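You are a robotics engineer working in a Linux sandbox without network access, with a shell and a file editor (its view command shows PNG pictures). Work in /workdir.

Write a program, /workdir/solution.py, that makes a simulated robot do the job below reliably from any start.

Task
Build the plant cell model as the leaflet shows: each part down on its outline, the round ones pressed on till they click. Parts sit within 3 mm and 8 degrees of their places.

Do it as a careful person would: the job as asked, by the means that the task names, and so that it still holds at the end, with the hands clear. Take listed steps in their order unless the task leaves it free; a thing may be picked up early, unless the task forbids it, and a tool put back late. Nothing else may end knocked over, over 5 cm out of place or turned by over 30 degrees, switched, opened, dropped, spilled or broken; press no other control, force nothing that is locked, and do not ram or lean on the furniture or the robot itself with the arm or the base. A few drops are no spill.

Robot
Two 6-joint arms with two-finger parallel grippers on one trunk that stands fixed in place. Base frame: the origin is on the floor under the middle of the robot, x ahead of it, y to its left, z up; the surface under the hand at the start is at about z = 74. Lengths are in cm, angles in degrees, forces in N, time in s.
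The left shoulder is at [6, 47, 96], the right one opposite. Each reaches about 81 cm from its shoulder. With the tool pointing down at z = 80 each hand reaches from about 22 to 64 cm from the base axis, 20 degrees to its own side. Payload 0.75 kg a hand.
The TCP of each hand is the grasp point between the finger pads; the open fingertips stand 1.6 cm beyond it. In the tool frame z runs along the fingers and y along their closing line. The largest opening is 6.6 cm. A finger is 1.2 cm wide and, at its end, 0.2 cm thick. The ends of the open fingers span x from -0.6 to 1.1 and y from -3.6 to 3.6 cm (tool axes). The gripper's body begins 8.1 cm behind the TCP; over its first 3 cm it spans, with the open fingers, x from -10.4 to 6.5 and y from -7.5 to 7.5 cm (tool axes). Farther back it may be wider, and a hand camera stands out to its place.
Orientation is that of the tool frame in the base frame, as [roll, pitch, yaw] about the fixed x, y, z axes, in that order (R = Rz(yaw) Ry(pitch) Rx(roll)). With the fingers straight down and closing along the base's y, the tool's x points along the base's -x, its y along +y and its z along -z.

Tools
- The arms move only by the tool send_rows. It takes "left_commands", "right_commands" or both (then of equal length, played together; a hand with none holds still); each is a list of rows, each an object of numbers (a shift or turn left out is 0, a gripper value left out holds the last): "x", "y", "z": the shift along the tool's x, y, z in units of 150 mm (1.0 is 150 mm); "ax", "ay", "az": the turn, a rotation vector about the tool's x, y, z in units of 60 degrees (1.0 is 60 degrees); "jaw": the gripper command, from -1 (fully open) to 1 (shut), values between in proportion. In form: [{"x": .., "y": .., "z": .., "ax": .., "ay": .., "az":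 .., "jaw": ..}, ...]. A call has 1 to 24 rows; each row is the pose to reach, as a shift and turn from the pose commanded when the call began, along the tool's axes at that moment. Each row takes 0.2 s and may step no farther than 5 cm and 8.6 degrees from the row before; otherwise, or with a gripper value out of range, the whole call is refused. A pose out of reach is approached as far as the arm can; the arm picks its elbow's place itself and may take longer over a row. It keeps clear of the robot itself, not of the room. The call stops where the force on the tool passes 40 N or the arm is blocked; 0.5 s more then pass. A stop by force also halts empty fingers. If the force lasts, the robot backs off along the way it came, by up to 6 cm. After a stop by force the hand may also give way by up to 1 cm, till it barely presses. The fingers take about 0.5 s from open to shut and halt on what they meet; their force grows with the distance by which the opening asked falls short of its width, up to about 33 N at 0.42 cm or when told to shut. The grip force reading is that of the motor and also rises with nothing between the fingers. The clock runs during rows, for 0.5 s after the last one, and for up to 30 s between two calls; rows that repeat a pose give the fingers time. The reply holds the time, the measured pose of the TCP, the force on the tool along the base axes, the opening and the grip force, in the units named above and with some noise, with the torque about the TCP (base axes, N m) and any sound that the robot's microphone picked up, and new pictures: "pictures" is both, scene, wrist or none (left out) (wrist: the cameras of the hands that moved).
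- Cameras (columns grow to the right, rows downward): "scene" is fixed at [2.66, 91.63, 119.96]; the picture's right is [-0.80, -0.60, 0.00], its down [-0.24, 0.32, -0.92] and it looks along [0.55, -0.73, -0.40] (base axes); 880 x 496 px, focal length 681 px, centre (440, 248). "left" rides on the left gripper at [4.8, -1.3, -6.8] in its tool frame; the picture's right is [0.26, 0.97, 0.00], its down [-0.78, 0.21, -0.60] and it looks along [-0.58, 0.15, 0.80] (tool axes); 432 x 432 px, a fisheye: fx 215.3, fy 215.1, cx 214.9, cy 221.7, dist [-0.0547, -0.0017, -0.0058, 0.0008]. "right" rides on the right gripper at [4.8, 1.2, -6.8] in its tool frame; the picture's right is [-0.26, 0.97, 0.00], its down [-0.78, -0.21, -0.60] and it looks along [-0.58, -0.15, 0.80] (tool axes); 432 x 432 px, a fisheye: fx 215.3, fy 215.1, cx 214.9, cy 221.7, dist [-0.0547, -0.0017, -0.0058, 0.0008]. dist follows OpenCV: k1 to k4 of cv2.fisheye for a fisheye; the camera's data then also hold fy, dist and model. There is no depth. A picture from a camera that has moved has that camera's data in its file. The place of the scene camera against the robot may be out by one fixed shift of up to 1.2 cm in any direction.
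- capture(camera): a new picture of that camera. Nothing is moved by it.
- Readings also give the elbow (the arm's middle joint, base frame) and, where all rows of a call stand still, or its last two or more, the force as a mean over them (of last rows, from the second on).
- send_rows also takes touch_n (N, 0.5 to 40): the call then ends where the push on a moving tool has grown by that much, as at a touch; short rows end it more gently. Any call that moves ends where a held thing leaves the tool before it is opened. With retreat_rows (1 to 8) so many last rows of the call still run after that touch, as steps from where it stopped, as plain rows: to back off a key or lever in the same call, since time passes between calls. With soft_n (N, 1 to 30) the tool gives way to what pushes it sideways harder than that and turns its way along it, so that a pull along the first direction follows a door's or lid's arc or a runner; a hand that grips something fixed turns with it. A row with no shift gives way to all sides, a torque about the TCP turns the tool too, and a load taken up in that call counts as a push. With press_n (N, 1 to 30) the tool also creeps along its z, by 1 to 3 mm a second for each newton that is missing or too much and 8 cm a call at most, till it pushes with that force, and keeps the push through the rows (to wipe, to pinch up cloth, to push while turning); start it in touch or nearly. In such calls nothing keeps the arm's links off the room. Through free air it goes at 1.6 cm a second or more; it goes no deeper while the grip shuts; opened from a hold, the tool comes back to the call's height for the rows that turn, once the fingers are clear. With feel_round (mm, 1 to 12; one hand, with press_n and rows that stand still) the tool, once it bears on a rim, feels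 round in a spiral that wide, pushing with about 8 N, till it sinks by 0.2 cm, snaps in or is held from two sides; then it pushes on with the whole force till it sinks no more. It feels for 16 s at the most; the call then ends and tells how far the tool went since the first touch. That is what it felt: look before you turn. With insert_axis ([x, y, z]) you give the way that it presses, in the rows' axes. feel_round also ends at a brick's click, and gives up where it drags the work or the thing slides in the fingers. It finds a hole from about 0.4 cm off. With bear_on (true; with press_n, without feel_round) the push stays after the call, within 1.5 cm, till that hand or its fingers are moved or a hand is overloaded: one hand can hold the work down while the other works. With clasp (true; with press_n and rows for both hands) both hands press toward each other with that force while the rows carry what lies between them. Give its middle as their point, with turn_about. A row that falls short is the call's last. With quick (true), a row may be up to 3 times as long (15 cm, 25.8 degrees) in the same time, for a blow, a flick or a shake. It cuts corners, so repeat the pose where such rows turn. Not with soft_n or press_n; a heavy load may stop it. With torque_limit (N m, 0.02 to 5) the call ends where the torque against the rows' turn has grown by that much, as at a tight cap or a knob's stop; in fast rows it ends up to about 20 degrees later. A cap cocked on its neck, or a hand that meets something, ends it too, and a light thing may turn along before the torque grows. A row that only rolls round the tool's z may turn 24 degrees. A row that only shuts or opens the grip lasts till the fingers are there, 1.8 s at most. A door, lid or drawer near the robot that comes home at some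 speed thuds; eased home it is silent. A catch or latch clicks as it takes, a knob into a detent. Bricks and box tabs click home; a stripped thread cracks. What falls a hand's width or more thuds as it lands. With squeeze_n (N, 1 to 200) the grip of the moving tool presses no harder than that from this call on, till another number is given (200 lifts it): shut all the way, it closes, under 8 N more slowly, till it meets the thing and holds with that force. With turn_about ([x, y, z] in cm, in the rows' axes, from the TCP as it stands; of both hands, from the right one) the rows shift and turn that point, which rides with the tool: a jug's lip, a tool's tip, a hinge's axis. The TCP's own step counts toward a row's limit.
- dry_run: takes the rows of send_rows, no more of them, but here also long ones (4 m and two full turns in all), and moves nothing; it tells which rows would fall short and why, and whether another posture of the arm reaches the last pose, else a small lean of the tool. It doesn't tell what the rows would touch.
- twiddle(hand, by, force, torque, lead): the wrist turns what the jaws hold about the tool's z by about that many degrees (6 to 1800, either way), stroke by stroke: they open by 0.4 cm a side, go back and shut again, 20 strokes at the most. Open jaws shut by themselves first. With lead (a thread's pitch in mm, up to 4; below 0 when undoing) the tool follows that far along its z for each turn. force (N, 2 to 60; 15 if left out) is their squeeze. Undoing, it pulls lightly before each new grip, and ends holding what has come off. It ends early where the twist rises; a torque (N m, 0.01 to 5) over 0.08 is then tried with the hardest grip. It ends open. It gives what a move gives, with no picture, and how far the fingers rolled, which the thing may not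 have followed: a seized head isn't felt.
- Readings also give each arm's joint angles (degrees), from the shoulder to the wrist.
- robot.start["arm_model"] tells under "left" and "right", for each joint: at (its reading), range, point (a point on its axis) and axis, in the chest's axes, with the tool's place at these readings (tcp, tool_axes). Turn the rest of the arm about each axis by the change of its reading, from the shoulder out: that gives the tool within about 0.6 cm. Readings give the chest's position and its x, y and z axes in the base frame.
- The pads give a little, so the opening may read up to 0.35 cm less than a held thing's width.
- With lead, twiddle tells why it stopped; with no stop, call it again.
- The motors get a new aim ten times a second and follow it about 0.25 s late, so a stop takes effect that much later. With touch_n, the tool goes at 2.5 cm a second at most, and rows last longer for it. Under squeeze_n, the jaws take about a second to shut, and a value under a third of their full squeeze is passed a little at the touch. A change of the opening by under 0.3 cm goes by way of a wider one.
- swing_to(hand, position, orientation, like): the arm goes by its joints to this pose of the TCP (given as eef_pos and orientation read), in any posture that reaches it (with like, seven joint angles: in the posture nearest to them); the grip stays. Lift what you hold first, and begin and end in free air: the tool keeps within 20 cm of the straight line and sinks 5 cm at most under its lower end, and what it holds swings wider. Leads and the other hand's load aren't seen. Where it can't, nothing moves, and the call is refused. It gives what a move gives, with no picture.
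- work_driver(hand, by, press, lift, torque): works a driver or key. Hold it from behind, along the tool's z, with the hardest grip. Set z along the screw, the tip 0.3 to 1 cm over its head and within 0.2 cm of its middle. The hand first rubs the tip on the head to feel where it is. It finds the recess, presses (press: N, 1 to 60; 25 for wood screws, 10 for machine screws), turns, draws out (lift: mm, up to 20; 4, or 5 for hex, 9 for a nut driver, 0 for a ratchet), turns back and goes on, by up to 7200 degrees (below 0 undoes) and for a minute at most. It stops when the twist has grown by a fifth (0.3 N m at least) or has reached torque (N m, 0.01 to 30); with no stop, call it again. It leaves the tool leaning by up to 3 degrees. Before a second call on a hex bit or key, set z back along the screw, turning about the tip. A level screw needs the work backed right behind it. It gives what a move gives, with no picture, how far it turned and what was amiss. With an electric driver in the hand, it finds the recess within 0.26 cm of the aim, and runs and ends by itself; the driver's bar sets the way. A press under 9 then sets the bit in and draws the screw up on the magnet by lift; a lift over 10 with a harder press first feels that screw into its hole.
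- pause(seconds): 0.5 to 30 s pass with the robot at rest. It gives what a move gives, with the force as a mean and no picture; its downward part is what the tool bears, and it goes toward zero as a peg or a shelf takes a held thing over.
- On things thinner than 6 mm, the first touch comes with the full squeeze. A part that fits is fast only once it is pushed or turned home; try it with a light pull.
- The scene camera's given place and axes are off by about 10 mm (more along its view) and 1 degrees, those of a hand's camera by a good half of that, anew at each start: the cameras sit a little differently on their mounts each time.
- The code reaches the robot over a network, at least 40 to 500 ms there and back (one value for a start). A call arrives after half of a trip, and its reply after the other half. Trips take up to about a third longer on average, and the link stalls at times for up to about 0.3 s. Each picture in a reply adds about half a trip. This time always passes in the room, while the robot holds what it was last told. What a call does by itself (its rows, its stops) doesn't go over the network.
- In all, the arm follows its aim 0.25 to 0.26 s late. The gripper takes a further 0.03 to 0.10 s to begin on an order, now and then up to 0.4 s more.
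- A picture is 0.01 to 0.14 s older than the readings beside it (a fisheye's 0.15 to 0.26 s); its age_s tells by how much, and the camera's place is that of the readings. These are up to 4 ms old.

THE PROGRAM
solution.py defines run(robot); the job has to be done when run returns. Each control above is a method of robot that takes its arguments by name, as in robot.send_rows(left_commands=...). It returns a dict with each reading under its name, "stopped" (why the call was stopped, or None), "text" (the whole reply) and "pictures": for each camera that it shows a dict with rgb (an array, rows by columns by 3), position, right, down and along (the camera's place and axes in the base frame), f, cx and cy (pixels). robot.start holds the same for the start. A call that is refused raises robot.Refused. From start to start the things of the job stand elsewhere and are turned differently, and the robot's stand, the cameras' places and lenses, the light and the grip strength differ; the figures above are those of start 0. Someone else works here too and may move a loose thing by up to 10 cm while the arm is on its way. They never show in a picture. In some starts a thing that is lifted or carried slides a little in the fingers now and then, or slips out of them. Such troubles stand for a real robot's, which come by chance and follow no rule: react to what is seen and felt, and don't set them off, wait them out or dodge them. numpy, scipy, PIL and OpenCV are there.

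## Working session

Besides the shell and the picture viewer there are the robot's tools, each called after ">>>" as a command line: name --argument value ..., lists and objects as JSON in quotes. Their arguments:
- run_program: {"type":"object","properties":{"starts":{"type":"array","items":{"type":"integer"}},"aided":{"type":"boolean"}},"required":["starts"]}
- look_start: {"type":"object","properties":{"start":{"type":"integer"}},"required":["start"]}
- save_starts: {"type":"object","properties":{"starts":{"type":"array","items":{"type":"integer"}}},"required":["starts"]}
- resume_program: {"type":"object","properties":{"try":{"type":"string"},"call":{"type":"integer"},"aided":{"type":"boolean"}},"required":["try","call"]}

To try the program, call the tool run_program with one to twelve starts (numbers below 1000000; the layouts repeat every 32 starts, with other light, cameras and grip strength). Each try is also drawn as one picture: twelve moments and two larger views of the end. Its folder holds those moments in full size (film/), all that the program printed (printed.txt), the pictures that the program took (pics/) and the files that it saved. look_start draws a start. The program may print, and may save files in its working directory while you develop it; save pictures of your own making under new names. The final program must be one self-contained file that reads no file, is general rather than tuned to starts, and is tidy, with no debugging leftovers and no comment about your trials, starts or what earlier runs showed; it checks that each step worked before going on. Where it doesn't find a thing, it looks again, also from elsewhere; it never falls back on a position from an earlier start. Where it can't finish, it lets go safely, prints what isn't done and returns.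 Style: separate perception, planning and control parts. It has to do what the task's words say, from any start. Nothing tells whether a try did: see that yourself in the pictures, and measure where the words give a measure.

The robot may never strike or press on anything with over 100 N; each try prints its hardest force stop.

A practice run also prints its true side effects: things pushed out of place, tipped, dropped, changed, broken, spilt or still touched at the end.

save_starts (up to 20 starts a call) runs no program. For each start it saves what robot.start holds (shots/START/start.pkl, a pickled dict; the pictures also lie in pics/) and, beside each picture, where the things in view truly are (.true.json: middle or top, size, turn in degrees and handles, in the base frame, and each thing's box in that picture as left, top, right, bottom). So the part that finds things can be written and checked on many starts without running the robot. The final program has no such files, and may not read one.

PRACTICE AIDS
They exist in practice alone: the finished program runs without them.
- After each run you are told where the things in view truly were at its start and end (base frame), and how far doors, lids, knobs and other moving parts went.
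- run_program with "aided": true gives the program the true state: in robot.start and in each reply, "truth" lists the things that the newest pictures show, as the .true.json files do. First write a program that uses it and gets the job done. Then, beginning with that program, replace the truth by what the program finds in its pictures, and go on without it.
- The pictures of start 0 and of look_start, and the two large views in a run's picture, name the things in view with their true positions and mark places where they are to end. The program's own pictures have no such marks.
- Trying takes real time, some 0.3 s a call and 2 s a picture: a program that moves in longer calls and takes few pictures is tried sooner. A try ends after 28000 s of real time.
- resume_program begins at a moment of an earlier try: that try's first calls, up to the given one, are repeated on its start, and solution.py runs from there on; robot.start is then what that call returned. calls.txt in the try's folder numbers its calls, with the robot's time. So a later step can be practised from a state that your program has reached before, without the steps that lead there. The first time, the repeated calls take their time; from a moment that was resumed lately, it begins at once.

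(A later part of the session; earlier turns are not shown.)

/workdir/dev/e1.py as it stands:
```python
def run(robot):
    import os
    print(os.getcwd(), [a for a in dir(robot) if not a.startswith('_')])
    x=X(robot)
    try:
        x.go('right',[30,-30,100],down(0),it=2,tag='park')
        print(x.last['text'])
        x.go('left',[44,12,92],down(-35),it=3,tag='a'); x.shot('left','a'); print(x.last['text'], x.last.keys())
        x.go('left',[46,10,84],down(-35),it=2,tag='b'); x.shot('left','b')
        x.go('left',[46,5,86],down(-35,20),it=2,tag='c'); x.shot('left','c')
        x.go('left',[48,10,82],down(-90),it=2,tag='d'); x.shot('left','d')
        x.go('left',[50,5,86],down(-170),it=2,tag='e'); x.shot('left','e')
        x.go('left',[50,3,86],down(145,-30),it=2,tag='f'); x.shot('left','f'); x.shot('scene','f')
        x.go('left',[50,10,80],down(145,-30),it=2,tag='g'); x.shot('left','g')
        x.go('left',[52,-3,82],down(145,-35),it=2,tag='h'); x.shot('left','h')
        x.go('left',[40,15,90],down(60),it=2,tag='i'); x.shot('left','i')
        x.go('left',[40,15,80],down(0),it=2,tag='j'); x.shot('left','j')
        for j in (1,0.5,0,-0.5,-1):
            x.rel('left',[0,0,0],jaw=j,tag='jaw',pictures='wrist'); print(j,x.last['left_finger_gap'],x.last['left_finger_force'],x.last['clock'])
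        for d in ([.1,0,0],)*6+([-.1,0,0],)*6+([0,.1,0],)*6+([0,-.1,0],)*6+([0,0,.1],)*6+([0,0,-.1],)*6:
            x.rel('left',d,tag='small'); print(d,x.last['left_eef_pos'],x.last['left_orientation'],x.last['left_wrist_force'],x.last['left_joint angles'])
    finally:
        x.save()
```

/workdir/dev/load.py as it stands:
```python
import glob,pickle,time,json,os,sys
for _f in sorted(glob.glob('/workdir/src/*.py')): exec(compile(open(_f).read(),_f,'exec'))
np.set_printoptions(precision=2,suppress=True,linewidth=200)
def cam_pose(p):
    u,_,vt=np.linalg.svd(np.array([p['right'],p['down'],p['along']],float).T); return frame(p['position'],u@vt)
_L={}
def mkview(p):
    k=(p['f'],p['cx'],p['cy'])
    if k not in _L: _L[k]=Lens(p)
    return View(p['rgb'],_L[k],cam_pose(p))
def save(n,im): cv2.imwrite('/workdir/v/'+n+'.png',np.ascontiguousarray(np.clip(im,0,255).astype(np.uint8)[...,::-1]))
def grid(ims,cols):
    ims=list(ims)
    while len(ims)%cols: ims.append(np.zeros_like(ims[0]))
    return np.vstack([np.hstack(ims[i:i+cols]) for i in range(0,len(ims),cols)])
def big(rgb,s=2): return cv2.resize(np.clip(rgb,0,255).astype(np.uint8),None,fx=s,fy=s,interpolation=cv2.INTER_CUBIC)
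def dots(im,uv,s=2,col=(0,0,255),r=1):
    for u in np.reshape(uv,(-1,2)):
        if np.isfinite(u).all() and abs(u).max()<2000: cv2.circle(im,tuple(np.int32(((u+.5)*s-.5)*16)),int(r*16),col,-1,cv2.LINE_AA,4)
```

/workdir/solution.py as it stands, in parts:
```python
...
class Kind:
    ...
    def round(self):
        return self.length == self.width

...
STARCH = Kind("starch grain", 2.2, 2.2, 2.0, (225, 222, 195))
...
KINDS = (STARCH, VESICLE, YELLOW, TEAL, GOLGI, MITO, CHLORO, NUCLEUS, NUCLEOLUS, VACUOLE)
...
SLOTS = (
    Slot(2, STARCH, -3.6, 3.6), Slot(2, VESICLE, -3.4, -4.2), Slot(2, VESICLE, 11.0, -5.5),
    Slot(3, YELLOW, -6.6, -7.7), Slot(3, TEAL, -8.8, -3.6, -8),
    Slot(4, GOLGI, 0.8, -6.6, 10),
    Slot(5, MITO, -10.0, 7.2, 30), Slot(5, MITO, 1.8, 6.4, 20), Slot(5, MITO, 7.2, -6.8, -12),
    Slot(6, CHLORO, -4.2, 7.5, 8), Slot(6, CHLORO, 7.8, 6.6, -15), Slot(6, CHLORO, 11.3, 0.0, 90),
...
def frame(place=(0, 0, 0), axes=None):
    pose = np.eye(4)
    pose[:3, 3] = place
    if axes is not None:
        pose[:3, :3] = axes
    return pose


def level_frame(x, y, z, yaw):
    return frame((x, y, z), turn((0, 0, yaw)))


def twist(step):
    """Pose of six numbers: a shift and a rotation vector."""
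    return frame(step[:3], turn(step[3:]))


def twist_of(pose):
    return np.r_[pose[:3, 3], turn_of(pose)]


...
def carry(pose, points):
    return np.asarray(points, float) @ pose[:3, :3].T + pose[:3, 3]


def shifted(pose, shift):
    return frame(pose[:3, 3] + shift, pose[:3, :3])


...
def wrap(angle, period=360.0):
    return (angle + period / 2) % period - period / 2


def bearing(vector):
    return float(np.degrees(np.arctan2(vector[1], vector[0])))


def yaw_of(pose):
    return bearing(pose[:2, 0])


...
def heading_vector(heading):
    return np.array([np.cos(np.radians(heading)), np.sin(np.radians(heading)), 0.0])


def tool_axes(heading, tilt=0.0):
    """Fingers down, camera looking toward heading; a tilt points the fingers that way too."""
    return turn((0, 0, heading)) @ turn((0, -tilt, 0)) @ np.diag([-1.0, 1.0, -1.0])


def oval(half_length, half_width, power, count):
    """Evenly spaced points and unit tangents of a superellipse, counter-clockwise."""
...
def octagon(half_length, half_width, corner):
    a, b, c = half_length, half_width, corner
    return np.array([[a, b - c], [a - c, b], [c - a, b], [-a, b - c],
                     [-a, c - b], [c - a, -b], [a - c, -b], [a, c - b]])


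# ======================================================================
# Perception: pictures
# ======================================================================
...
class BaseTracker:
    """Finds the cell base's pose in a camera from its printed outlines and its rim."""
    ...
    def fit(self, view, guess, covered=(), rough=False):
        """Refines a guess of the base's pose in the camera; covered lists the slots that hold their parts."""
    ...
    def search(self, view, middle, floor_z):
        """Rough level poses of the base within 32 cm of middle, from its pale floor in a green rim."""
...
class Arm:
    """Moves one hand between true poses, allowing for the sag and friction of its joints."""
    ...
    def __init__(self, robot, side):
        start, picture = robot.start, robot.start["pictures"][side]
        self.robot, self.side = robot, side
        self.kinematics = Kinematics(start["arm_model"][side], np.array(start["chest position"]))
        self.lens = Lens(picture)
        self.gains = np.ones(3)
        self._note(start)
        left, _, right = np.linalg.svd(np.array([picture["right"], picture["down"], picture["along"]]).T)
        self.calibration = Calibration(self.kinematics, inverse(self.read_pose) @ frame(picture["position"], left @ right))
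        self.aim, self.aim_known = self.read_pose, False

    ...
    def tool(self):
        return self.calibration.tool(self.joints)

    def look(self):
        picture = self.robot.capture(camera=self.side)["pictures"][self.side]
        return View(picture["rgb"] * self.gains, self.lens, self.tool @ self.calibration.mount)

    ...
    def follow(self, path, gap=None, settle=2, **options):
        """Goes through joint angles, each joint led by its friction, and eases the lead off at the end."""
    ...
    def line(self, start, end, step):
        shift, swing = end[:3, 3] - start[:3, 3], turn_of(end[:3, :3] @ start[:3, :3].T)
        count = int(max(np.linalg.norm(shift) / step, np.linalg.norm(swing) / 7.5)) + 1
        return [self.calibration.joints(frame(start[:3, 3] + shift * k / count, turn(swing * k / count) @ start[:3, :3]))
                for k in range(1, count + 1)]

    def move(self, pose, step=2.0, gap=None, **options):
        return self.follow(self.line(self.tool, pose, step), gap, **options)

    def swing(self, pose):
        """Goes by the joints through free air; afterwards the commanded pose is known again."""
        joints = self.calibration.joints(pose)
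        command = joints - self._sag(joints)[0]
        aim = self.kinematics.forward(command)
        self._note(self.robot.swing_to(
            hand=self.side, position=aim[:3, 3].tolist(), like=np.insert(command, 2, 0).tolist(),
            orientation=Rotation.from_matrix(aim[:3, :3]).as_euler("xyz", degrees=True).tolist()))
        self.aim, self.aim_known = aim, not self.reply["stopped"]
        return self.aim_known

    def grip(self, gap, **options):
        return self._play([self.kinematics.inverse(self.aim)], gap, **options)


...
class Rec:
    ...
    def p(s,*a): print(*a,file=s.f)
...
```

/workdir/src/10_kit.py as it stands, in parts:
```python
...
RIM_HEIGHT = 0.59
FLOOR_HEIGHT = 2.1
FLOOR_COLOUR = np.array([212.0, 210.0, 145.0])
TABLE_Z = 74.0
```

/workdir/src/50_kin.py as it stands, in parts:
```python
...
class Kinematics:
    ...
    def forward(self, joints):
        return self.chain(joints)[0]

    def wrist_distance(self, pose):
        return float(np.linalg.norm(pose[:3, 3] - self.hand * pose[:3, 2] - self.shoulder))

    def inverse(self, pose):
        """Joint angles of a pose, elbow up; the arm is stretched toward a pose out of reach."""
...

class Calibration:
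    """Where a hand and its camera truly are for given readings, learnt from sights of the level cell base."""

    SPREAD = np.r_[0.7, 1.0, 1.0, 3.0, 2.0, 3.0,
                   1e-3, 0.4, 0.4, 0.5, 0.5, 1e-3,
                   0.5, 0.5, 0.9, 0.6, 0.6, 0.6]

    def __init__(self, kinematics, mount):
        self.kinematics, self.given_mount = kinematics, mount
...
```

View /workdir/start0/pics/000_scene.png

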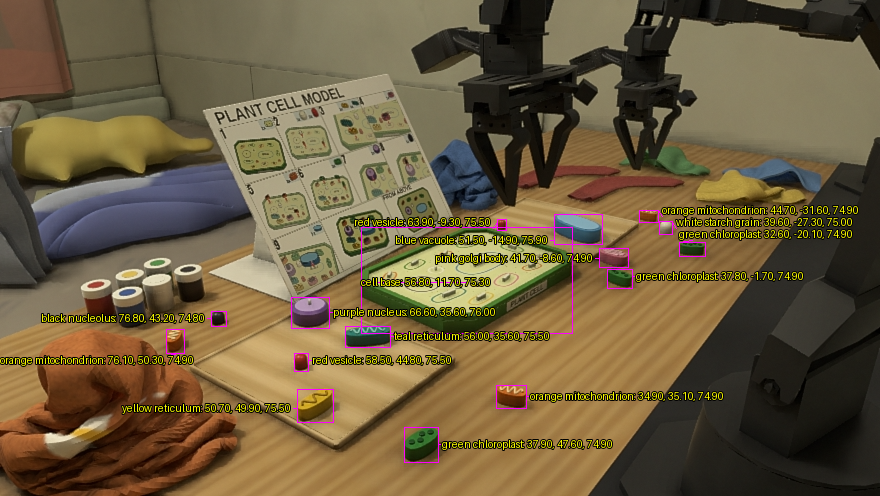

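```bash
cd /workdir && ls shots/3 shots/3/pics runs/006_start11 | head -50; python3 -c "
import json,glob
f=sorted(glob.glob('shots/3/pics/*scene*.true.json'))[0]
d=json.load(open(f))
print(type(d), d.keys() if isinstance(d,dict) else len(d))
for t in (d if isinstance(d,list) else d.get('things')): print(t)
"; cat runs/006_start11/log.txt | cut -c1-220 | head -150
```

```text
runs/006_start11:
calls.txt
extra.pkl
film
film.png
log.pkl
log.txt
pics
printed.txt
solution.py

shots/3:
pics
start.pkl

shots/3/pics:
000_left.json
000_left.png
000_left.true.json
000_right.json
000_right.png
000_right.true.json
000_scene.json
000_scene.png
000_scene.true.json
<class 'dict'> dict_keys(['time_s', 'things'])
{'name': 'cell base', 'centre': [42.5, 0.4, 75.3], 'size': [30.0, 22.0, 2.7], 'yaw': -10.0, 'tilt': 0, 'foot_top_z': [74.0, 76.7], 'box': [421, 283, 662, 375]}
{'name': 'blue vacuole', 'centre': [51.9, -30.2, 75.9], 'size': [9.6, 5.2, 2.6], 'yaw': -67.0, 'tilt': 0, 'foot_top_z': [74.6, 77.2], 'box': [539, 254, 568, 279]}
{'name': 'green chloroplast', 'centre': [44.1, -43.6, 74.9], 'size': [4.0, 2.1, 1.8], 'yaw': -156.0, 'tilt': 0, 'foot_top_z': [74.0, 75.8], 'box': [605, 257, 626, 267]}
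{'name': 'green chloroplast', 'centre': [41.2, 37.5, 75.5], 'size': [4.0, 2.1, 1.8], 'yaw': -87.0, 'tilt': 0, 'foot_top_z': [74.6, 76.4], 'box': [382, 414, 413, 448]}
{'name': 'green chloroplast', 'centre': [58.0, -18.5, 75.5], 'size': [4.0, 2.1, 1.8], 'yaw': -32.0, 'tilt': 0, 'foot_top_z': [74.6, 76.4], 'box': [488, 271, 505, 283]}
{'name': 'orange mitochondrion', 'centre': [63.8, 17.2, 74.9], 'size': [3.3, 1.7, 1.8], 'yaw': -104.0, 'tilt': 0, 'foot_top_z': [74.0, 75.8], 'box': [334, 325, 356, 343]}
{'name': 'orange mitochondrion', 'centre': [42.3, -30.8, 75.5], 'size': [3.3, 1.7, 1.8], 'yaw': 121.0, 'tilt': 0, 'foot_top_z': [74.6, 76.4], 'box': [599, 267, 610, 281]}
{'name': 'orange mitochondrion', 'centre': [34.4, 25.8, 74.9], 'size': [3.3, 1.7, 1.8], 'yaw': 136.0, 'tilt': 0, 'foot_top_z': [74.0, 75.8], 'box': [503, 392, 524, 420]}
{'name': 'pink golgi body', 'centre': [65.1, -39.8, 74.9], 'size': [4.7, 2.7, 1.9], 'yaw': 86.0, 'tilt': 0, 'foot_top_z': [74.0, 75.9], 'box': [502, 247, 519, 258]}
{'name': 'teal reticulum', 'centre': [45.2, 25.9, 75.5], 'size': [5.7, 2.2, 1.9], 'yaw': -26.0, 'tilt': 0, 'foot_top_z': [74.6, 76.5], 'box': [410, 364, 443, 396]}
{'name': 'yellow reticulum', 'centre': [68.9, 31.8, 74.9], 'size': [4.4, 1.9, 1.8], 'yaw': -77.0, 'tilt': 0, 'foot_top_z': [74.0, 75.8], 'box': [223, 349, 251, 375]}
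{'name': 'purple nucleus', 'centre': [69.1, 41.9, 75.4], 'size': [5.0, 5.0, 2.9], 'yaw': -18.0, 'tilt': 0, 'foot_top_z': [74.0, 76.9], 'box': [168, 371, 190, 386]}
{'name': 'red vesicle', 'centre': [52.5, 30.3, 75.5], 'size': [1.6, 1.6, 1.8], 'yaw': -33.0, 'tilt': 0, 'foot_top_z': [74.6, 76.4], 'box': [343, 371, 358, 390]}
{'name': 'red vesicle', 'centre': [64.0, -12.4, 74.9], 'size': [1.6, 1.6, 1.8], 'yaw': -62.0, 'tilt': 0, 'foot_top_z': [74.0, 75.8], 'box': [446, 279, 455, 290]}
{'name': 'white starch grain', 'centre': [36.6, -18.2, 75.0], 'size': [2.2, 2.2, 2.0], 'yaw': 74.0, 'tilt': 0, 'foot_top_z': [74.0, 76.0], 'box': [608, 291, 622, 306]}
{'name': 'black nucleolus', 'centre': [55.8, 25.0, 75.4], 'size': [1.8, 1.8, 1.7], 'yaw': -34.0, 'tilt': 0, 'foot_top_z': [74.6, 76.3], 'box': [348, 352, 364, 368]}
cal 378 200 [-0.6  -0.61  0.43  1.7  -1.34 -0.58] [-0.    0.41  0.02 -1.81 -2.13  0.1   0.    0.06  0.    0.    0.    0.    0.01 -0.18  0.72 -0.18 -0.03 -0.02]
cal 363 138 [-0.1   0.03 -0.23  0.18 -0.42  0.91] [ 0.    0.25 -0.07 -2.08 -1.86  1.24  0.    0.01 -0.04  0.   -0.21  0.   -0.02 -0.3   0.93 -0.1   0.11  0.14]
cal 392 137 [-0.28 -0.16 -0.05  0.2  -0.4  -0.03] [ 0.    0.18  0.13 -2.47 -1.72  1.24  0.   -0.05 -0.    0.01 -0.22 -0.   -0.08 -0.38  0.78 -0.22  0.41  0.38]
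cal 488 225 [-0.22 -0.03  0.    0.06 -0.06 -0.13] [ 0.    0.19  0.11 -2.47 -1.72  1.28  0.   -0.05 -0.01  0.04 -0.22  0.   -0.09 -0.37  0.77 -0.22  0.4   0.37]
cal 382 221 [ 0.03  0.1   0.03 -0.16 -0.08  0.23] [ 0.    0.13  0.13 -2.42 -1.71  1.24  0.   -0.07  0.04 -0.02 -0.13  0.   -0.1  -0.38  0.8  -0.26  0.38  0.36]
base seen [ 1.08 -0.3  -0.06 -0.06  0.   -0.83]
cal 407 206 [-0.39 -0.56  0.27  1.77 -0.69 -0.26] [ 0.    0.22  0.04  1.85 -0.78 -0.03  0.    0.03  0.01  0.   -0.    0.    0.   -0.07  0.31 -0.03 -0.08 -0.06]
cal 333 130 [-0.22 -0.1  -0.34  0.06 -0.46 -2.52] [-0.   -0.13 -0.04  1.82 -0.42  2.64  0.   -0.07 -0.03  0.   -0.06 -0.   -0.05  0.09  0.95  0.09  0.03 -0.1 ]
cal 347 124 [ 0.12 -0.05  0.01  0.2   0.2   0.2 ] [-0.   -0.14 -0.15  2.04 -0.59  2.58  0.   -0.03 -0.04  0.01 -0.04  0.    0.43  0.23  1.08  0.24  0.25  0.  ]
cal 471 217 [-0.01 -0.03  0.12 -0.08  0.15  0.29] [-0.   -0.12 -0.14  2.02 -0.61  2.63  0.   -0.04 -0.04  0.01 -0.05  0.    0.46  0.24  1.07  0.26  0.26  0.  ]
cal 383 193 [ 0.   -0.03  0.    0.17 -0.17 -0.11] [ 0.   -0.09 -0.16  2.02 -0.58  2.61  0.   -0.03 -0.08  0.02 -0.09  0.    0.46  0.24  1.08  0.26  0.24 -0.01]
base seen [ 0.03 -0.07  0.01  0.01 -0.08 -0.47]
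== teal [43.4, 33.2, 75.5] -70.0
at [ 0.04 -0.07  0.08  0.18  0.19  0.02]
at [ 0.04 -0.03  0.06  0.18 -0.01  0.22]
gap 2.1 33.5
hover err [-0.19 -0.11  1.1 ] 157 130
   moved [0.04 0.01 1.1 ]
hover err [0.07 0.02 1.11] 159 132
   moved [-0.16  0.06  1.12]
hover err [-0.22  0.04  1.11] 151 133
down [-0.02  0.01 -0.2 ] [0.3 0.4 1.4]
press 5 [ 0.    0.02 -0.2 ] [-3.   3.9 10.3] [-0.06 -0.03  0.06  0.08 -0.1  -0.2 ]
truth [0.  0.  2.9] -98.0 0 [76.0, 77.9] [39.7, -1.0, 75.3] -90.0
== nucleus [60.6, 34.9, 76.0] 92.0
at [ 0.17 -0.01  0.18 -0.1   0.46  0.28]
at [-0.08  0.08 -0.09 -0.17 -0.04  0.08]
gap 0.43 32.9
   ! 87 send_rows stopped in row 5 (left hand): the held thing left the tool; the commanded pose is now the measured one ['stopped in row 5 (left hand): the held thing left the tool; the commanded pose is now the measure
hover err [-0.19  0.22  1.06] 136 47
   moved [-0.01  0.04  1.32]
hover err [-0.    0.08  1.36] 143 45
   moved [ 0.03 -0.08  1.09]
hover err [ 0.09 -0.11  1.16] 141 44
down [0.05 0.13 0.11] [-2.3  2.1  1.8]
press 5 [0.02 0.11 0.12] [-3.8  3.8  7.9] [ 0.   -0.01  0.01  0.11  0.02  0.05]
press 10 [0.03 0.12 0.12] [ 5.8 -5.1 14.9] [-0.01 -0.02  0.01  0.11  0.01  0.04]
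press 20 [0.05 0.13 0.13] [-0.4  1.5 23.4] [-0.23 -0.07  0.11  0.67 -0.11 -0.41]
truth [-23.2  21.8   2. ] 20.0 0 [74.6, 77.5] [39.7, -1.0, 75.3] -90.0
== nucleolus [46.9, 20.6, 75.4] -43.0
at [ 0.2  -0.02  0.06 -0.04  0.49  0.02]
at [ 0.05  0.03  0.06 -0.02 -0.01  0.1 ]
gap 1.44 32.9
hover err [-0.21  0.05  0.96] 211 70
   moved [0.02 0.07 1.17]
hover err [0.09 0.08 1.21] 219 69
   moved [-0.09  0.08  1.04]
hover err [-0.12  0.08  1.02] 211 68
down [-0.02  0.01 -0.34] [-0.6 -0.1 -1.5]
press 5 [-0.29  0.25 -1.21] [-8.4  8.   2.4] [-0.01  0.95 -0.    0.15  0.27  0.02]
press 10 [-0.42  0.43 -1.6 ] [ 2.7 -2.3  4.2] [-0.03  1.23  0.26  0.12  0.22  0.02]
press 20 [-0.42  0.46 -1.69] [-5.9  7.9 13.5] [-0.09  1.28  0.36  0.22  0.08 -0.07]
truth [0.4 0.  0.9] -64.0 28 [75.9, 78.4] [39.7, -1.0, 75.3] -90.0
== yellow [42.0, 46.5, 74.9] 117.0
at [-0.03  0.06  0.17 -0.12  0.04  0.09]
at [ 0.15 -0.23  0.15  0.37  0.17  0.08]
gap 1.82 32.7
hover err [-0.13  0.18  1.07] 164 114
   moved [ 0.09 -0.1   1.32]
hover err [ 0.07 -0.09  1.3 ] 171 110
   moved [-0.11  0.22  1.08]
hover err [-0.11  0.21  1.08] 163 112
down [ 0.02  0.05 -0.28] [ 5.3 -8.8  1.7]
press 5 [ 0.05  0.06 -0.28] [ 2.5 -3.3 11.7] [-0.05 -0.04  0.09  0.07 -0.13 -0.18]
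truth [-0.   0.   2.9] 89.0 0 [76.0, 77.8] [39.7, -1.0, 75.3] -90.0
== mito [42.1, 21.1, 75.5] -165.0
at [ 0.1   0.1   0.08 -0.22  0.17  0.07]
at [-0.05 -0.09 -0.02  0.19 -0.1  -0.23]
gap 1.5 32.8
hover err [-0.25  0.03  0.97] 89 46
   moved [-0.03 -0.01  1.25]
hover err [-0.02  0.03  1.26] 95 45
down [ 0.17 -0.02  0.48] [-13.1  13.4   1.6]
press 5 [ 0.19 -0.02  0.46] [-8.2  7.  11. ] [-0.05  0.09 -0.13  0.1   0.08 -0.08]
truth [ 1.03 -0.02  3.4 ] 119.0 18 [76.0, 78.7] [39.7, -1.0, 75.3] -90.0
== chloro [52.1, 19.0, 75.5] -157.0
at [ 0.34 -0.15  0.3  -0.05  0.23  0.32]
at [-0.02 -0.02  0.01  0.07 -0.07  0.13]
gap 1.74 32.5
hover err [0.11 0.03 2.06] 166 66
   moved [-0.04  0.03  2.06]
hover err [0.07 0.03 2.18] 167 67
   moved [-0.04 -0.06  1.97]
hover err [-0.09 -0.02  1.83] 166 67
down [-0.18  0.13  0.42] [ 14.8 -16.6   9.5]
press 5 [-0.19  0.3   0.39] [ 17.5 -18.7  15.7] [-0.1 -2.6  5.3  0.  -3.5  0. ]
truth [-1.2  -2.05  2.9 ] 88.0 180 [76.0, 77.8] [39.7, -1.0, 75.3] -90.0
== vesicle [49.2, -26.3, 75.5] -90.0
at [ 0.2  -0.03  0.14 -0.04  0.24 -0.01]
at [ 0.18  0.09  0.08 -0.03  0.33  0.  ]
gap 1.43 32.9
hover err [-0.12 -0.07  0.98] 53 93
   moved [0.15 0.14 1.28]
hover err [0.19 0.11 1.29] 66 107
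   moved [-0.02 -0.11  1.06]
hover err [-0.01 -0.08  1.05] 58 94
   ! 229 send_rows None ['heard: snap']
down [ 0.    0.01 -0.05] [-0.3 -0.3  0.9]
press 5 [ 0.    0.01 -0.05] [-4.9 -5.9 11.3] [ 0.05  0.   -0.   -0.13  0.    0.03]
press 10 [ 0.01 -0.   -0.06] [-4.6 -3.7 16.1] [ 0.03  0.01 -0.   -0.13 -0.01 -0.09]
press 20 [ 0.01 -0.01 -0.07] [ 0.4  2.4 22.5] [ 0.16  0.01  0.02 -0.52 -0.03  0.18]
truth [ 0.  -0.1  2.9] -66.0 0 [76.0, 77.8] [39.7, -1.0, 75.3] -90.0
== golgi [24.6, -33.4, 74.9] 175.0
at [ 0.21 -0.09 -0.03  0.06  0.1  -0.24]
at [ 0.14 -0.08  0.07  0.14  0.2   0.26]
gap 2.62 32.9
hover err [-0.18 -0.28  0.98] 172 93
   moved [-0.06 -0.05  1.24]
hover err [-0.07 -0.03  1.24] 190 93
   moved [-0.06 -0.01  1.24]
hover err [-0.05  0.01  1.24] 190 92
down [-0.03  0.01 -0.1 ] [ 1.9  2.5 -1.4]
press 5 [-0.02  0.01 -0.11] [ 0.4 -0.7 10.1] [ 0.02 -0.02  0.07 -0.08 -0.12  0.05]
truth [-0.02 -0.1   2.9 ] -80.0 0 [76.0, 77.9] [39.7, -1.0, 75.3] -90.0
== vacuole [57.0, -36.5, 75.9] -5.0
at [ 0.06 -0.1   0.02  0.14  0.2   0.07]
at [-0.19  0.07 -0.07 -0.17 -0.4   0.06]
gap 5.12 32.9
hover err [-0.09 -0.23  1.15] 149 92
   moved [-0.16 -0.13  1.13]
hover err [-0.18 -0.07  1.18] 146 96
   moved [ 0.01 -0.06  1.1 ]
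hover err [ 0.03 -0.04  1.15] 146 94
down [-0.08 -0.04  0.12] [ -9.2 -13.6  -1.3]
press 5 [-0.07 -0.05  0.09] [ -7.9 -10.9   8.5] [-0.01  0.03  0.01  0.   -0.04 -0.02]
truth [ 0.  -0.2  3.3] 90.0 0 [76.0, 78.6] [39.7, -1.0, 75.3] -90.0
real time 582
```

```bash
cd /workdir && ls -l --time-style=full-iso runs/005_*/log.pkl dev/e2.py runs/005_*/solution.py; cat > dev/lay.py <<'E'
from load import *
ims=[]
for s in range(16):
    th={}
    for c in('scene','left','right'):
        for t in json.load(open(f'/workdir/shots/{s}/pics/000_{c}.true.json'))['things']: th[(t['name'],tuple(t['centre']))]=t
    st=pickle.load(open(f'/workdir/shots/{s}/start.pkl','rb'))
    im=np.full((260,420,3),235,np.uint8); S=3
    f=lambda p:(int((65-p[1])*S),int((95-p[0])*S))
    for sg in(1,-1): cv2.circle(im,f((6,47*sg)),60*S,(170,170,170),1)
    cv2.line(im,f((20,70)),f((20,-70)),(150,150,150))
    for t in th.values():
        P=level_frame(*t['centre'],t['yaw'])
        if 'base' in t['name']:
            cv2.polylines(im,[np.int32([f(p) for p in carry(P,np.c_[octagon(15,11,3),np.zeros(8)])])],True,(0,120,0),1)
            for sl in SLOTS: cv2.polylines(im,[np.int32([f(p) for p in carry(P@sl.pose,oval(sl.kind.length/2,sl.kind.width/2,sl.kind.power,16)[0])])],True,sl.kind.ink,1)
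            B=t
        else:
            k=[k for k in KINDS if k.name in t['name']][0]
            cv2.fillPoly(im,[np.int32([f(p) for p in carry(P,oval(k.length/2,k.width/2,k.power,16)[0])])],k.ink if k!=STARCH else (255,255,255))
            if t['foot_top_z'][0]>74.3: cv2.circle(im,f(t['centre']),2,(0,0,0),-1)
    cv2.putText(im,f"{s} n={len(th)}",(3,14),0,.5,(0,0,0)); cv2.rectangle(im,(0,0),(419,259),(0,0,0)); ims.append(im)
    print(s,B['centre'],B['yaw'],st['left_eef_pos'],st['right_eef_pos'],st['left_orientation'],np.round(st['chest position'],1),np.round(st['pictures']['scene']['position']))
save('lay',grid(ims,4))
E
cd dev && python3 lay.py
```

```text
-rw-r--r-- 1 agent agent     1619 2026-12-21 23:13:40.543342787 +0000 dev/e2.py
-rw-r--r-- 1 agent agent 28547568 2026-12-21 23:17:13.335342787 +0000 runs/005_start11/log.pkl
-rw-r--r-- 1 agent agent     6707 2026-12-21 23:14:21.475982404 +0000 runs/005_start11/solution.py
-rw-r--r-- 1 agent agent 28547699 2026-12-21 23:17:46.215342787 +0000 runs/005_start3/log.pkl
-rw-r--r-- 1 agent agent     6707 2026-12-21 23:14:17.396445408 +0000 runs/005_start3/solution.py
-rw-r--r-- 1 agent agent 28547685 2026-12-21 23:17:26.803342787 +0000 runs/005_start35/log.pkl
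-rw-r--r-- 1 agent agent     6707 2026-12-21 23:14:18.356692630 +0000 runs/005_start35/solution.py
0 [56.8, 11.7, 75.3] -95.0 [33.47, 36.82, 100.6] [35.38, 0.62, 95.42] [179.8, -0.4, 179.9] [-0.  0. 96.] [  3.  92. 120.]
1 [51.0, 3.0, 75.3] -90.0 [45.92, 34.07, 100.1] [28.37, -6.03, 106.87] [179.7, -0.7, 179.9] [ 0. -0. 96.] [  8.  94. 119.]
2 [47.6, 2.6, 75.3] -176.0 [42.33, 37.55, 98.26] [34.06, -9.38, 98.41] [179.8, -0.6, 179.9] [-0. -0. 96.] [ 15. -86. 117.]
3 [42.5, 0.4, 75.3] -10.0 [35.09, 33.33, 102.77] [28.39, -6.14, 105.1] [179.8, -0.4, 180.0] [-0. -0. 96.] [  7.  86. 106.]
4 [51.0, -7.0, 75.3] -90.0 [37.01, 30.34, 97.84] [28.44, -5.55, 106.57] [179.7, -0.4, 179.9] [-0. -0. 96.] [ 26.  77. 107.]
5 [45.2, 7.1, 75.3] -175.0 [37.4, 39.78, 98.64] [29.0, -0.75, 104.11] [179.8, -0.6, 179.9] [-0. -0. 96.] [  9. -86. 109.]
6 [51.8, -18.3, 75.3] 87.0 [38.14, 17.03, 98.06] [31.97, -15.28, 106.0] [179.6, -0.6, 179.9] [-0. -0. 96.] [-25.  45. 130.]
7 [51.4, 1.8, 75.3] -90.0 [37.04, 32.35, 107.2] [35.25, -3.15, 97.53] [179.7, -0.5, 179.9] [ 0.  0. 96.] [ 29. 103. 112.]
8 [48.2, -0.7, 75.3] -171.0 [33.81, 28.79, 98.81] [35.34, -0.83, 95.53] [179.6, -0.5, -180.0] [-0. -0. 96.] [  6.  91. 124.]
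9 [48.4, 4.3, 75.3] -157.0 [41.41, 32.07, 107.43] [28.76, -3.52, 104.83] [179.7, -0.6, -180.0] [ 0. -0. 96.] [  9.  72. 127.]
10 [52.7, -6.9, 75.3] -94.0 [33.42, 11.75, 99.42] [32.86, -13.15, 99.13] [179.5, -0.4, 179.9] [-0.  0. 96.] [  6.  63. 117.]Traceback (most recent call last):
  File "/workdir/dev/lay.py", line 19, in <module>
    k=[k for k in KINDS if k.name in t['name']][0]
      ~~~~~~~~~~~~~~~~~~~~~~~~~~~~~~~~~~~~~~~~~^^^
IndexError: list index out of range
```

View /workdir/v/lay.png

```text
The path /workdir/v/lay.png does not exist. Please provide a valid path.
```

```bash
cd /workdir/dev && python3 - <<'E'
import json,collections
for s in range(16):
    th={}
    for c in('scene','left','right'):
        for t in json.load(open(f'/workdir/shots/{s}/pics/000_{c}.true.json'))['things']: th[(t['name'],tuple(t['centre']))]=t
    c=collections.Counter((t['name'],tuple(t['size'])) for t in th.values())
    if s==0: ref=c; print(c)
    else: print(s,{k:v for k,v in c.items() if k not in ref})
E
sed -i "s/k=\[k for k in KINDS if k.name in t\['name'\]\]\[0\]/k=([k for k in KINDS if k.name in t['name']]+[None])[0]\n            if k is None: continue/" lay.py && python3 lay.py | tail -5
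```

```text
Counter({('green chloroplast', (4.0, 2.1, 1.8)): 3, ('orange mitochondrion', (3.3, 1.7, 1.8)): 3, ('red vesicle', (1.6, 1.6, 1.8)): 2, ('cell base', (30.0, 22.0, 2.7)): 1, ('blue vacuole', (9.6, 5.2, 2.6)): 1, ('pink golgi body', (4.7, 2.7, 1.9)): 1, ('teal reticulum', (5.7, 2.2, 1.9)): 1, ('yellow reticulum', (4.4, 1.9, 1.8)): 1, ('purple nucleus', (5.0, 5.0, 2.9)): 1, ('white starch grain', (2.2, 2.2, 2.0)): 1, ('black nucleolus', (1.8, 1.8, 1.7)): 1})
1 {}
2 {}
3 {}
4 {}
5 {}
6 {}
7 {}
8 {}
9 {}
10 {}
11 {('parts board', (21.0, 25.0, 1.0)): 1}
12 {}
13 {}
14 {}
15 {}
11 [39.7, -1.0, 75.3] -90.0 [31.6, 16.12, 105.01] [28.44, -5.6, 103.73] [179.4, -0.3, 180.0] [ 0. -0. 96.] [ 21. -84. 129.]
12 [52.5, 3.4, 75.3] -92.0 [34.27, 24.03, 106.53] [34.89, -5.99, 99.98] [179.6, -0.5, 179.9] [ 0.  0. 96.] [ 12.  88. 108.]
13 [49.4, 0.9, 75.3] -89.0 [38.14, 30.8, 102.81] [35.05, -4.91, 100.95] [179.7, -0.4, 179.9] [ 0.  0. 96.] [ 11. -84. 126.]
14 [52.8, 7.4, 75.3] -89.0 [40.02, 32.61, 98.98] [35.2, -3.19, 95.51] [179.7, -0.5, 179.8] [-0.  0. 96.] [ 30.  89. 106.]
15 [52.8, 4.0, 75.3] -92.0 [34.75, 23.29, 100.11] [34.1, -9.53, 102.62] [179.5, -0.5, 179.9] [-0. -0. 96.] [  6. -85. 126.]
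```

View /workdir/v/lay.png

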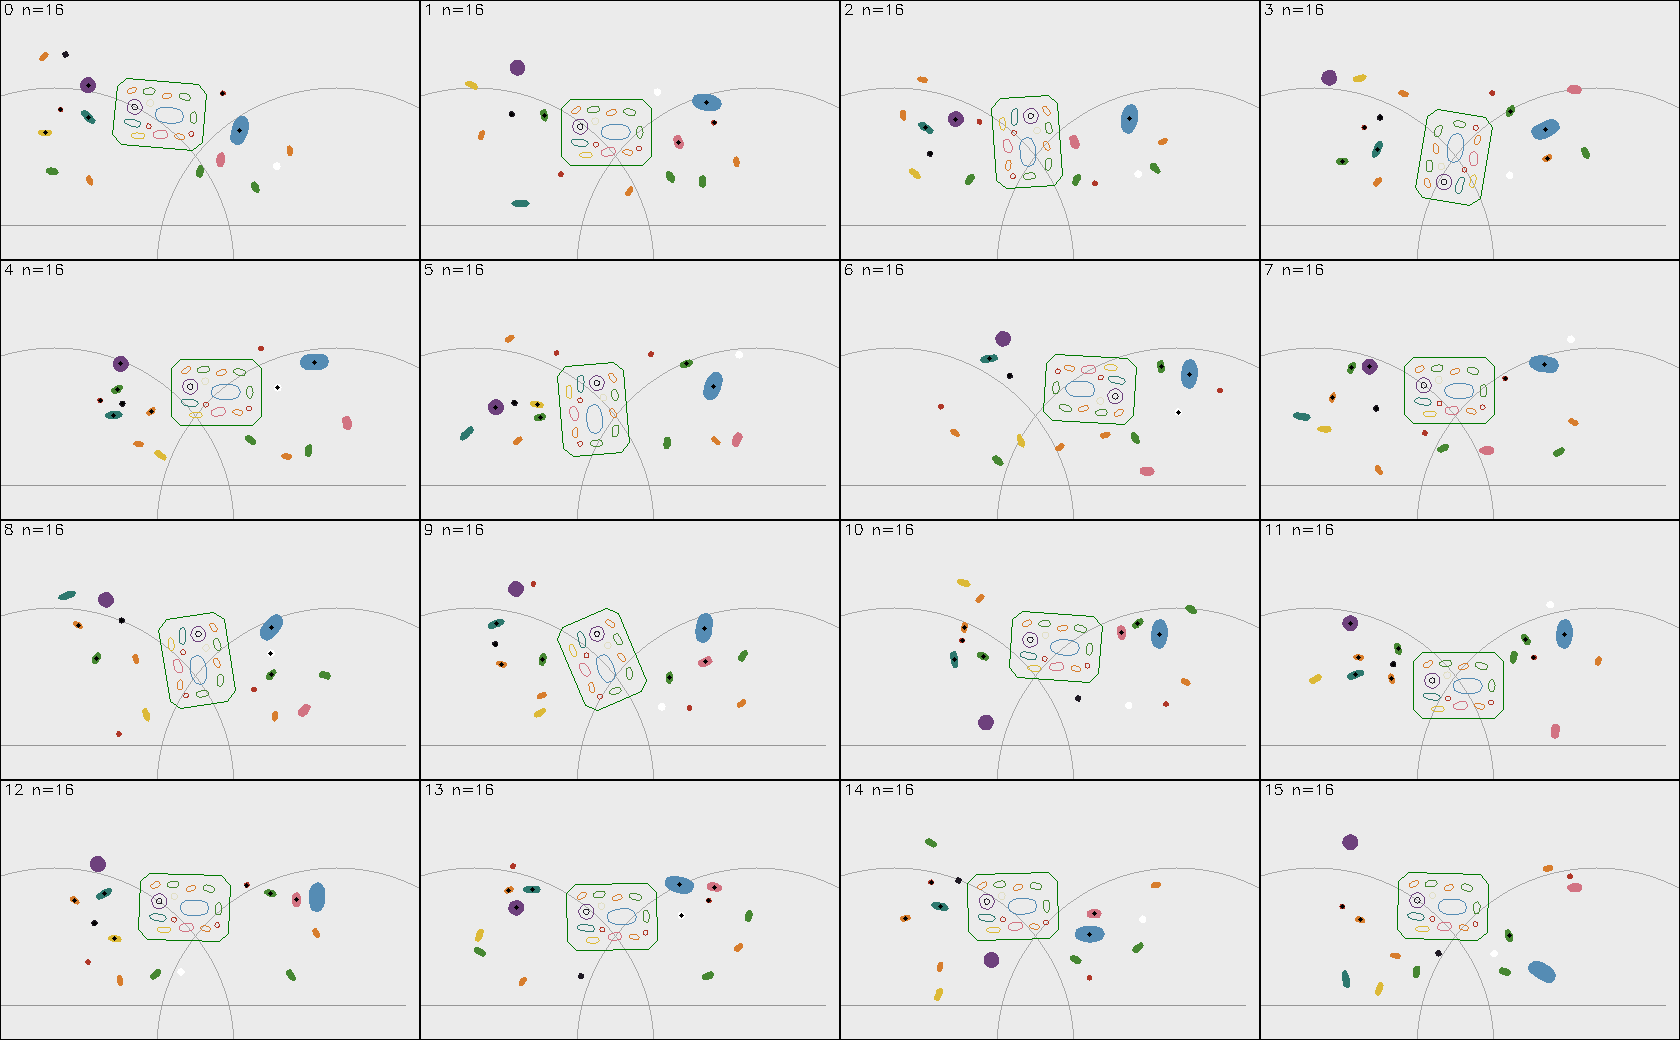

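```bash
cd /workdir && sed -i 's/^FLOOR_HEIGHT = 2.1/FLOOR_HEIGHT = 2.0/' src/10_kit.py && python3 - <<'E'
s=open('/workdir/src/50_kin.py').read()
i=s.index('class Calibration:')
s=s[:i]+'''class ArmModel:
    """Where a hand and its camera truly are for given readings: joint offsets, sag and the camera's seat."""

    SPREAD = np.r_[0.8, 1.0, 1.0, 3.0, 2.0, 3.0,
                   1e-3, 0.4, 0.4, 0.5, 0.5, 1e-3,
                   0.5, 0.5, 0.9, 0.6, 0.6, 0.6]

    def __init__(self, kinematics, mount):
        self.kinematics, self.given_mount = kinematics, mount
        self.values = np.zeros(len(self.SPREAD))

    @property
    def mount(self):
        return self.given_mount @ twist(self.values[12:])

    def bias(self, joints):
        return self.values[:6] + self.values[6:12] * self.kinematics.leverage(joints)

    def tool(self, joints):
        return self.kinematics.forward(joints + self.bias(joints))

    def camera(self, joints):
        return self.tool(joints) @ self.mount

    def joints(self, tool):
        true = self.kinematics.inverse(tool)
        return true - self.bias(true)


class Calibration:
    """Fits the arms' models to sights of the cell base, which lies level on the table."""

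    def __init__(self, models):
        self.models = models
        self.sights = []
        self.series = 0

    def add_sight(self, model, joints, base_in_camera):
        self.sights.append((model, joints, model.kinematics.leverage(joints), base_in_camera, self.series))

    def note_base_moved(self):
        self.series += 1

    def _misses(self, all_values):
        values_of = dict(zip(self.models, np.split(all_values, len(self.models))))
        misses, groups = [], {}
        for model, joints, leverage, base_in_camera, series in self.sights:
            values = values_of[model]
            tool = model.kinematics.forward(joints + values[:6] + values[6:12] * leverage)
            base = tool @ model.given_mount @ twist(values[12:]) @ base_in_camera
            misses += [(base[2, 3] - FLOOR_Z) / 0.12, *(np.degrees(base[:2, 2]) / 0.25)]
            groups.setdefault(series, []).append(base)
        for bases in groups.values():
            places = np.array([[*base[:2, 3], yaw_of(inverse(bases[0]) @ base)] for base in bases])
            misses += list(((places - places.mean(0)) / (0.15, 0.15, 0.35)).ravel())
        return np.array(misses)

    def solve(self):
        values = np.concatenate([model.values for model in self.models])
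        spread = np.tile(ArmModel.SPREAD, len(self.models))
        for tolerance in (20, 4, 2):
            misses = self._misses(values)
            jacobian = np.stack([self._misses(values + 1e-4 * step) - misses for step in np.eye(len(values))], 1) * 1e4
            trust = 1 / (1 + np.square(misses / tolerance))
            normal = jacobian.T @ (jacobian * trust[:, None]) + np.diag(spread ** -2)
            values = values - np.linalg.solve(normal, jacobian.T @ (trust * misses) + values / spread ** 2)
        for model, part in zip(self.models, np.split(values, len(self.models))):
            model.values = part


'''
open('/workdir/src/50_kin.py','w').write(s)
s=open('/workdir/src/10_kit.py').read()
s=s.replace("TABLE_Z = 74.0\n","TABLE_Z = 74.0\nFLOOR_Z = TABLE_Z + FLOOR_HEIGHT\n")
open('/workdir/src/10_kit.py','w').write(s)
s=open('/workdir/src/70_arm.py').read()
s=s.replace("self.calibration = Calibration(self.kinematics,","self.model = ArmModel(self.kinematics,").replace("self.calibration.","self.model.")
s=s.replace("    def swing(self","""    def can_reach(self, pose, limit=59.3):
        joints, limits = self.model.joints(pose), self.kinematics.limits
        inside = (joints > limits[:, 0] + 4).all() and (joints < limits[:, 1] - 4).all()
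        return inside and self.kinematics.wrist_distance(pose) < limit

    def arc(self, start, end):
        \"\"\"Joint angles between two postures that keep the tool's height on a straight ramp.\"\"\"
        first, last = self.model.tool(start), self.model.tool(end)
        count = int(max(np.linalg.norm(last[:3, 3] - first[:3, 3]) / 4.0, abs(end - start).max() / 7.5)) + 1
        path = []
        for share in np.arange(1, count + 1) / count:
            pose = self.model.tool(start + share * (end - start))
            pose[2, 3] = first[2, 3] + share * (last[2, 3] - first[2, 3])
            path.append(self.model.joints(pose))
        return path

    def travel(self, pose, height, gap=None, step=2.0):
        \"\"\"Rises to a clear height, goes over and comes straight down to the pose.\"\"\"
        start = self.tool
        up, over = (frame((*end[:2, 3], max(height, end[2, 3])), end[:3, :3]) for end in (start, pose))
        path = self.line(start, up, 2.5) if start[2, 3] < height - 0.5 else [self.joints]
        path += self.arc(path[-1], self.model.joints(over))
        return self.follow(path + self.line(over, pose, step), gap)

    def swing(self""")
open('/workdir/src/70_arm.py','w').write(s)
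E
cat > dev/devlib.py <<'E'
# ---- development only ----
import pickle, time, sys
np.set_printoptions(precision=2,suppress=True,linewidth=220)
class Rec:
    def __init__(s,robot): s._r=robot; s.start=robot.start; s.Refused=robot.Refused; s.log=[('start',None,robot.start)]; s.tag=None; s.f=open('log.txt','w',buffering=1); s.truth=robot.start.get('truth'); s.t0=time.time(); s.extra=[]; s.clock=0
    def __getattr__(s,n):
        f=getattr(s._r,n)
        def g(**k):
            r=f(**k); s.log.append((s.tag,(n,k),r)); s.clock=r.get('clock',s.clock)
            if r.get('truth'): s.truth=r['truth']
            snd=[l for l in r['text'].split('\n') if not l.startswith(('clock','left','right','chest','taken','stopped')) and l.strip()]
            if r.get('stopped') or snd: s.p('   !',len(s.log)-1,n,r.get('stopped'),[x[:200] for x in snd])
            return r
        return g
    def p(s,*a): print(*a,file=s.f)
    def save(s): pickle.dump(s.log,open('log.pkl','wb')); pickle.dump(s.extra,open('extra.pkl','wb')); s.p('real time',round(time.time()-s.t0),'clock',s.clock,'cpu',round(time.process_time()))
    def things(s,name): return [t for t in s.truth if name in t['name']]
def radial(arm,p): return bearing(np.asarray(p)[:2]-arm.kinematics.shoulder[:2])
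E
cat > dev/e4.py <<'E'
def run(robot):
    R=Rec(robot); tr=BaseTracker(); A={h:Arm(R,h) for h in('left','right')}; cal=Calibration([a.model for a in A.values()])
    truth=list(R.truth); B=R.things('cell base')[0]; SG={'left':1,'right':-1}
    def park(h): A[h].travel(frame((30,42*SG[h],98),tool_axes(0)),95)
    def shot(a,tag,**k):
        R.tag=tag; v=a.look(); v.joints=a.joints.copy(); R.extra.append(dict(tag=tag,i=len(R.log)-1,h=a.side,joints=v.joints,gap=a.gap,**k)); R.tag=None; return v
    try:
        base=None
        for h in('right','left'):
            a=A[h]
            if h=='right': park('left')
            for x,y,z,hd,t in [(40,8,95,0,0),(54,22,95,0,10),(62,42,95,0,10),(40,44,95,0,0)]:
                T=frame((x,y*SG[h],z),tool_axes(hd,t)); a.travel(T,90); R.p('survey',h,a.can_reach(T),twist_of(inverse(T)@a.tool)); v=shot(a,'survey')
                if base is None:
                    fs=[tr.fit(v,inverse(v.pose)@g,rough=True) for g in tr.search(v,(48,0),FLOOR_Z)]; f=max(fs,key=lambda f:f.outline_hits)
                    R.p('search',[(f.outline_hits,f.rim_hits) for f in fs],(v.pose@f.pose)[:3,3],yaw_of(v.pose@f.pose),B['centre'],B['yaw'])
                    if f.good and f.outline_hits>40: base=v.pose@f.pose; base=level_frame(*base[:2,3],FLOOR_Z,yaw_of(base))
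        if base is None: base=level_frame(*B['centre'][:2],FLOOR_Z,B['yaw']); R.p('NOT FOUND')
        for h in('left','right'):
            a=A[h]; sg=SG[h]; rad=radial(a,base[:3,3])
            for hd,t,z in [(-70,0,84),(0,0,90),(0,30,85),(100,0,84),(150,-20,86)]:
                p=np.r_[base[:2,3]-4*heading_vector(rad)[:2],z]; ax=tool_axes(rad+hd*sg,t)
                while a.kinematics.wrist_distance(frame(p,ax))>57: p-=heading_vector(rad)
                T=frame(p,ax); a.travel(T,84); e=twist_of(inverse(T)@a.tool); v=shot(a,'cal'); f=tr.fit(v,inverse(v.pose)@base,rough=True)
                if f.good and f.outline_hits>100:
                    cal.add_sight(a.model,v.joints,f.pose); cal.solve(); base=a.model.camera(v.joints)@f.pose; base=level_frame(*base[:2,3],FLOOR_Z,yaw_of(base))
                R.extra[-1]['fit']=f.pose; R.extra[-1]['hits']=(f.outline_hits,f.rim_hits)
                R.p('cal',h,f.outline_hits,f.rim_hits,e,base[:2,3],round(yaw_of(base),2))
            R.p(a.model.values)
            for g in(0.05,2.0,6.6): a.grip(g); shot(a,'jaw')
            park(h)
        R.p('misses',np.round(cal._misses(np.concatenate([m.values for m in cal.models])),1))
        for h in('right','left'):
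            a=A[h]
            for t in sorted(truth,key=lambda t:t['centre'][1]*SG[h]):
                kind=([k for k in KINDS if k.name in t['name']]+[None])[0]; c=np.array(t['centre'])
                if kind is None or c[1]*SG[h]<0: continue
                rad=radial(a,c); al=rad if kind.round else rad+wrap(t['yaw']-rad,180); p=np.r_[c[:2],t['foot_top_z'][0]+2.1+4]
                opts=[(tl+abs(m),al+m,tl) for tl in range(0,45,5) for m in(0,-20,20,-40,40,-60,60) if a.can_reach(frame(p,tool_axes(al+m,tl)),60)]
                if not opts: R.p('no reach',t['name'],c); continue
                _,hd,tl=min(opts); T=frame(p,tool_axes(hd,tl)); a.travel(T,84,gap=min(6.6,kind.width+2.2)); R.p('above',kind.name,c,round(hd-al),tl,twist_of(inverse(T)@a.tool))
                shot(a,'above',kind=kind.name,thing=t)
            a.travel(frame((30,42*SG[h],98),tool_axes(0)),90)
        mid=(tr.outer+tr.inner)/2; best=None
        for p,q in zip(mid,np.roll(mid,-1,0)):
            for s in np.linspace(.1,.9,33):
                w=carry(base,[*(p+s*(q-p)),1.8]); d=bearing(base[:3,:3]@[*(q-p),0])
                if w[0]<base[0,3] and (best is None or abs(w[1]-base[1,3])<best[0]): best=(abs(w[1]-base[1,3]),w,d)
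        _,w,d=best; h='left' if w[1]>0 else 'right'; a=A[h]; rad=radial(a,w); hd=rad+wrap(d-rad,180)
        tl=next(tl for tl in range(0,40,5) if a.can_reach(frame(w,tool_axes(hd,tl)))); T=frame(w+[0,0,.6*np.sin(np.radians(tl))-1.6*(1-np.cos(np.radians(tl)))],tool_axes(hd,tl))
        a.travel(shifted(T,(0,0,2)),84,gap=3); a.move(T,step=.7); shot(a,'rim'); a.grip(0); R.p('rim',h,tl,a.gap,twist_of(inverse(T)@a.tool),a.force)
        D=min(16,w[0]-22); G=shifted(T,(-D,0,0)); ok=a.move(G,step=1); R.p('dragged',D,ok,a.gap,a.tool[:3,3]-G[:3,3],twist_of(inverse(G)@a.tool),a.force); shot(a,'dragged')
        a.grip(3); a.move(shifted(a.tool,(0,0,10))); shot(a,'released'); R.p(R.things('cell base'))
    finally:
        R.save()
        pickle.dump({h:(a.model.values,a.model.given_mount) for h,a in A.items()},open('models.pkl','wb'))
E
cat src/*.py dev/devlib.py dev/e4.py > solution.py && python3 -c "
import solution,pickle,numpy as np
class R: start=pickle.load(open('shots/0/start.pkl','rb'))
a=solution.Arm(R,'left'); print(a.kinematics.limits, a.can_reach(a.tool), len(a.arc(a.joints,a.model.joints(solution.frame((30,42,98),solution.tool_axes(0))))))"
```

```text
[[-175.  175.]
 [-104.   70.]
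 [   2.  178.]
 [-175.  175.]
 [-105.  126.]
 [-175.  175.]] True 2
```

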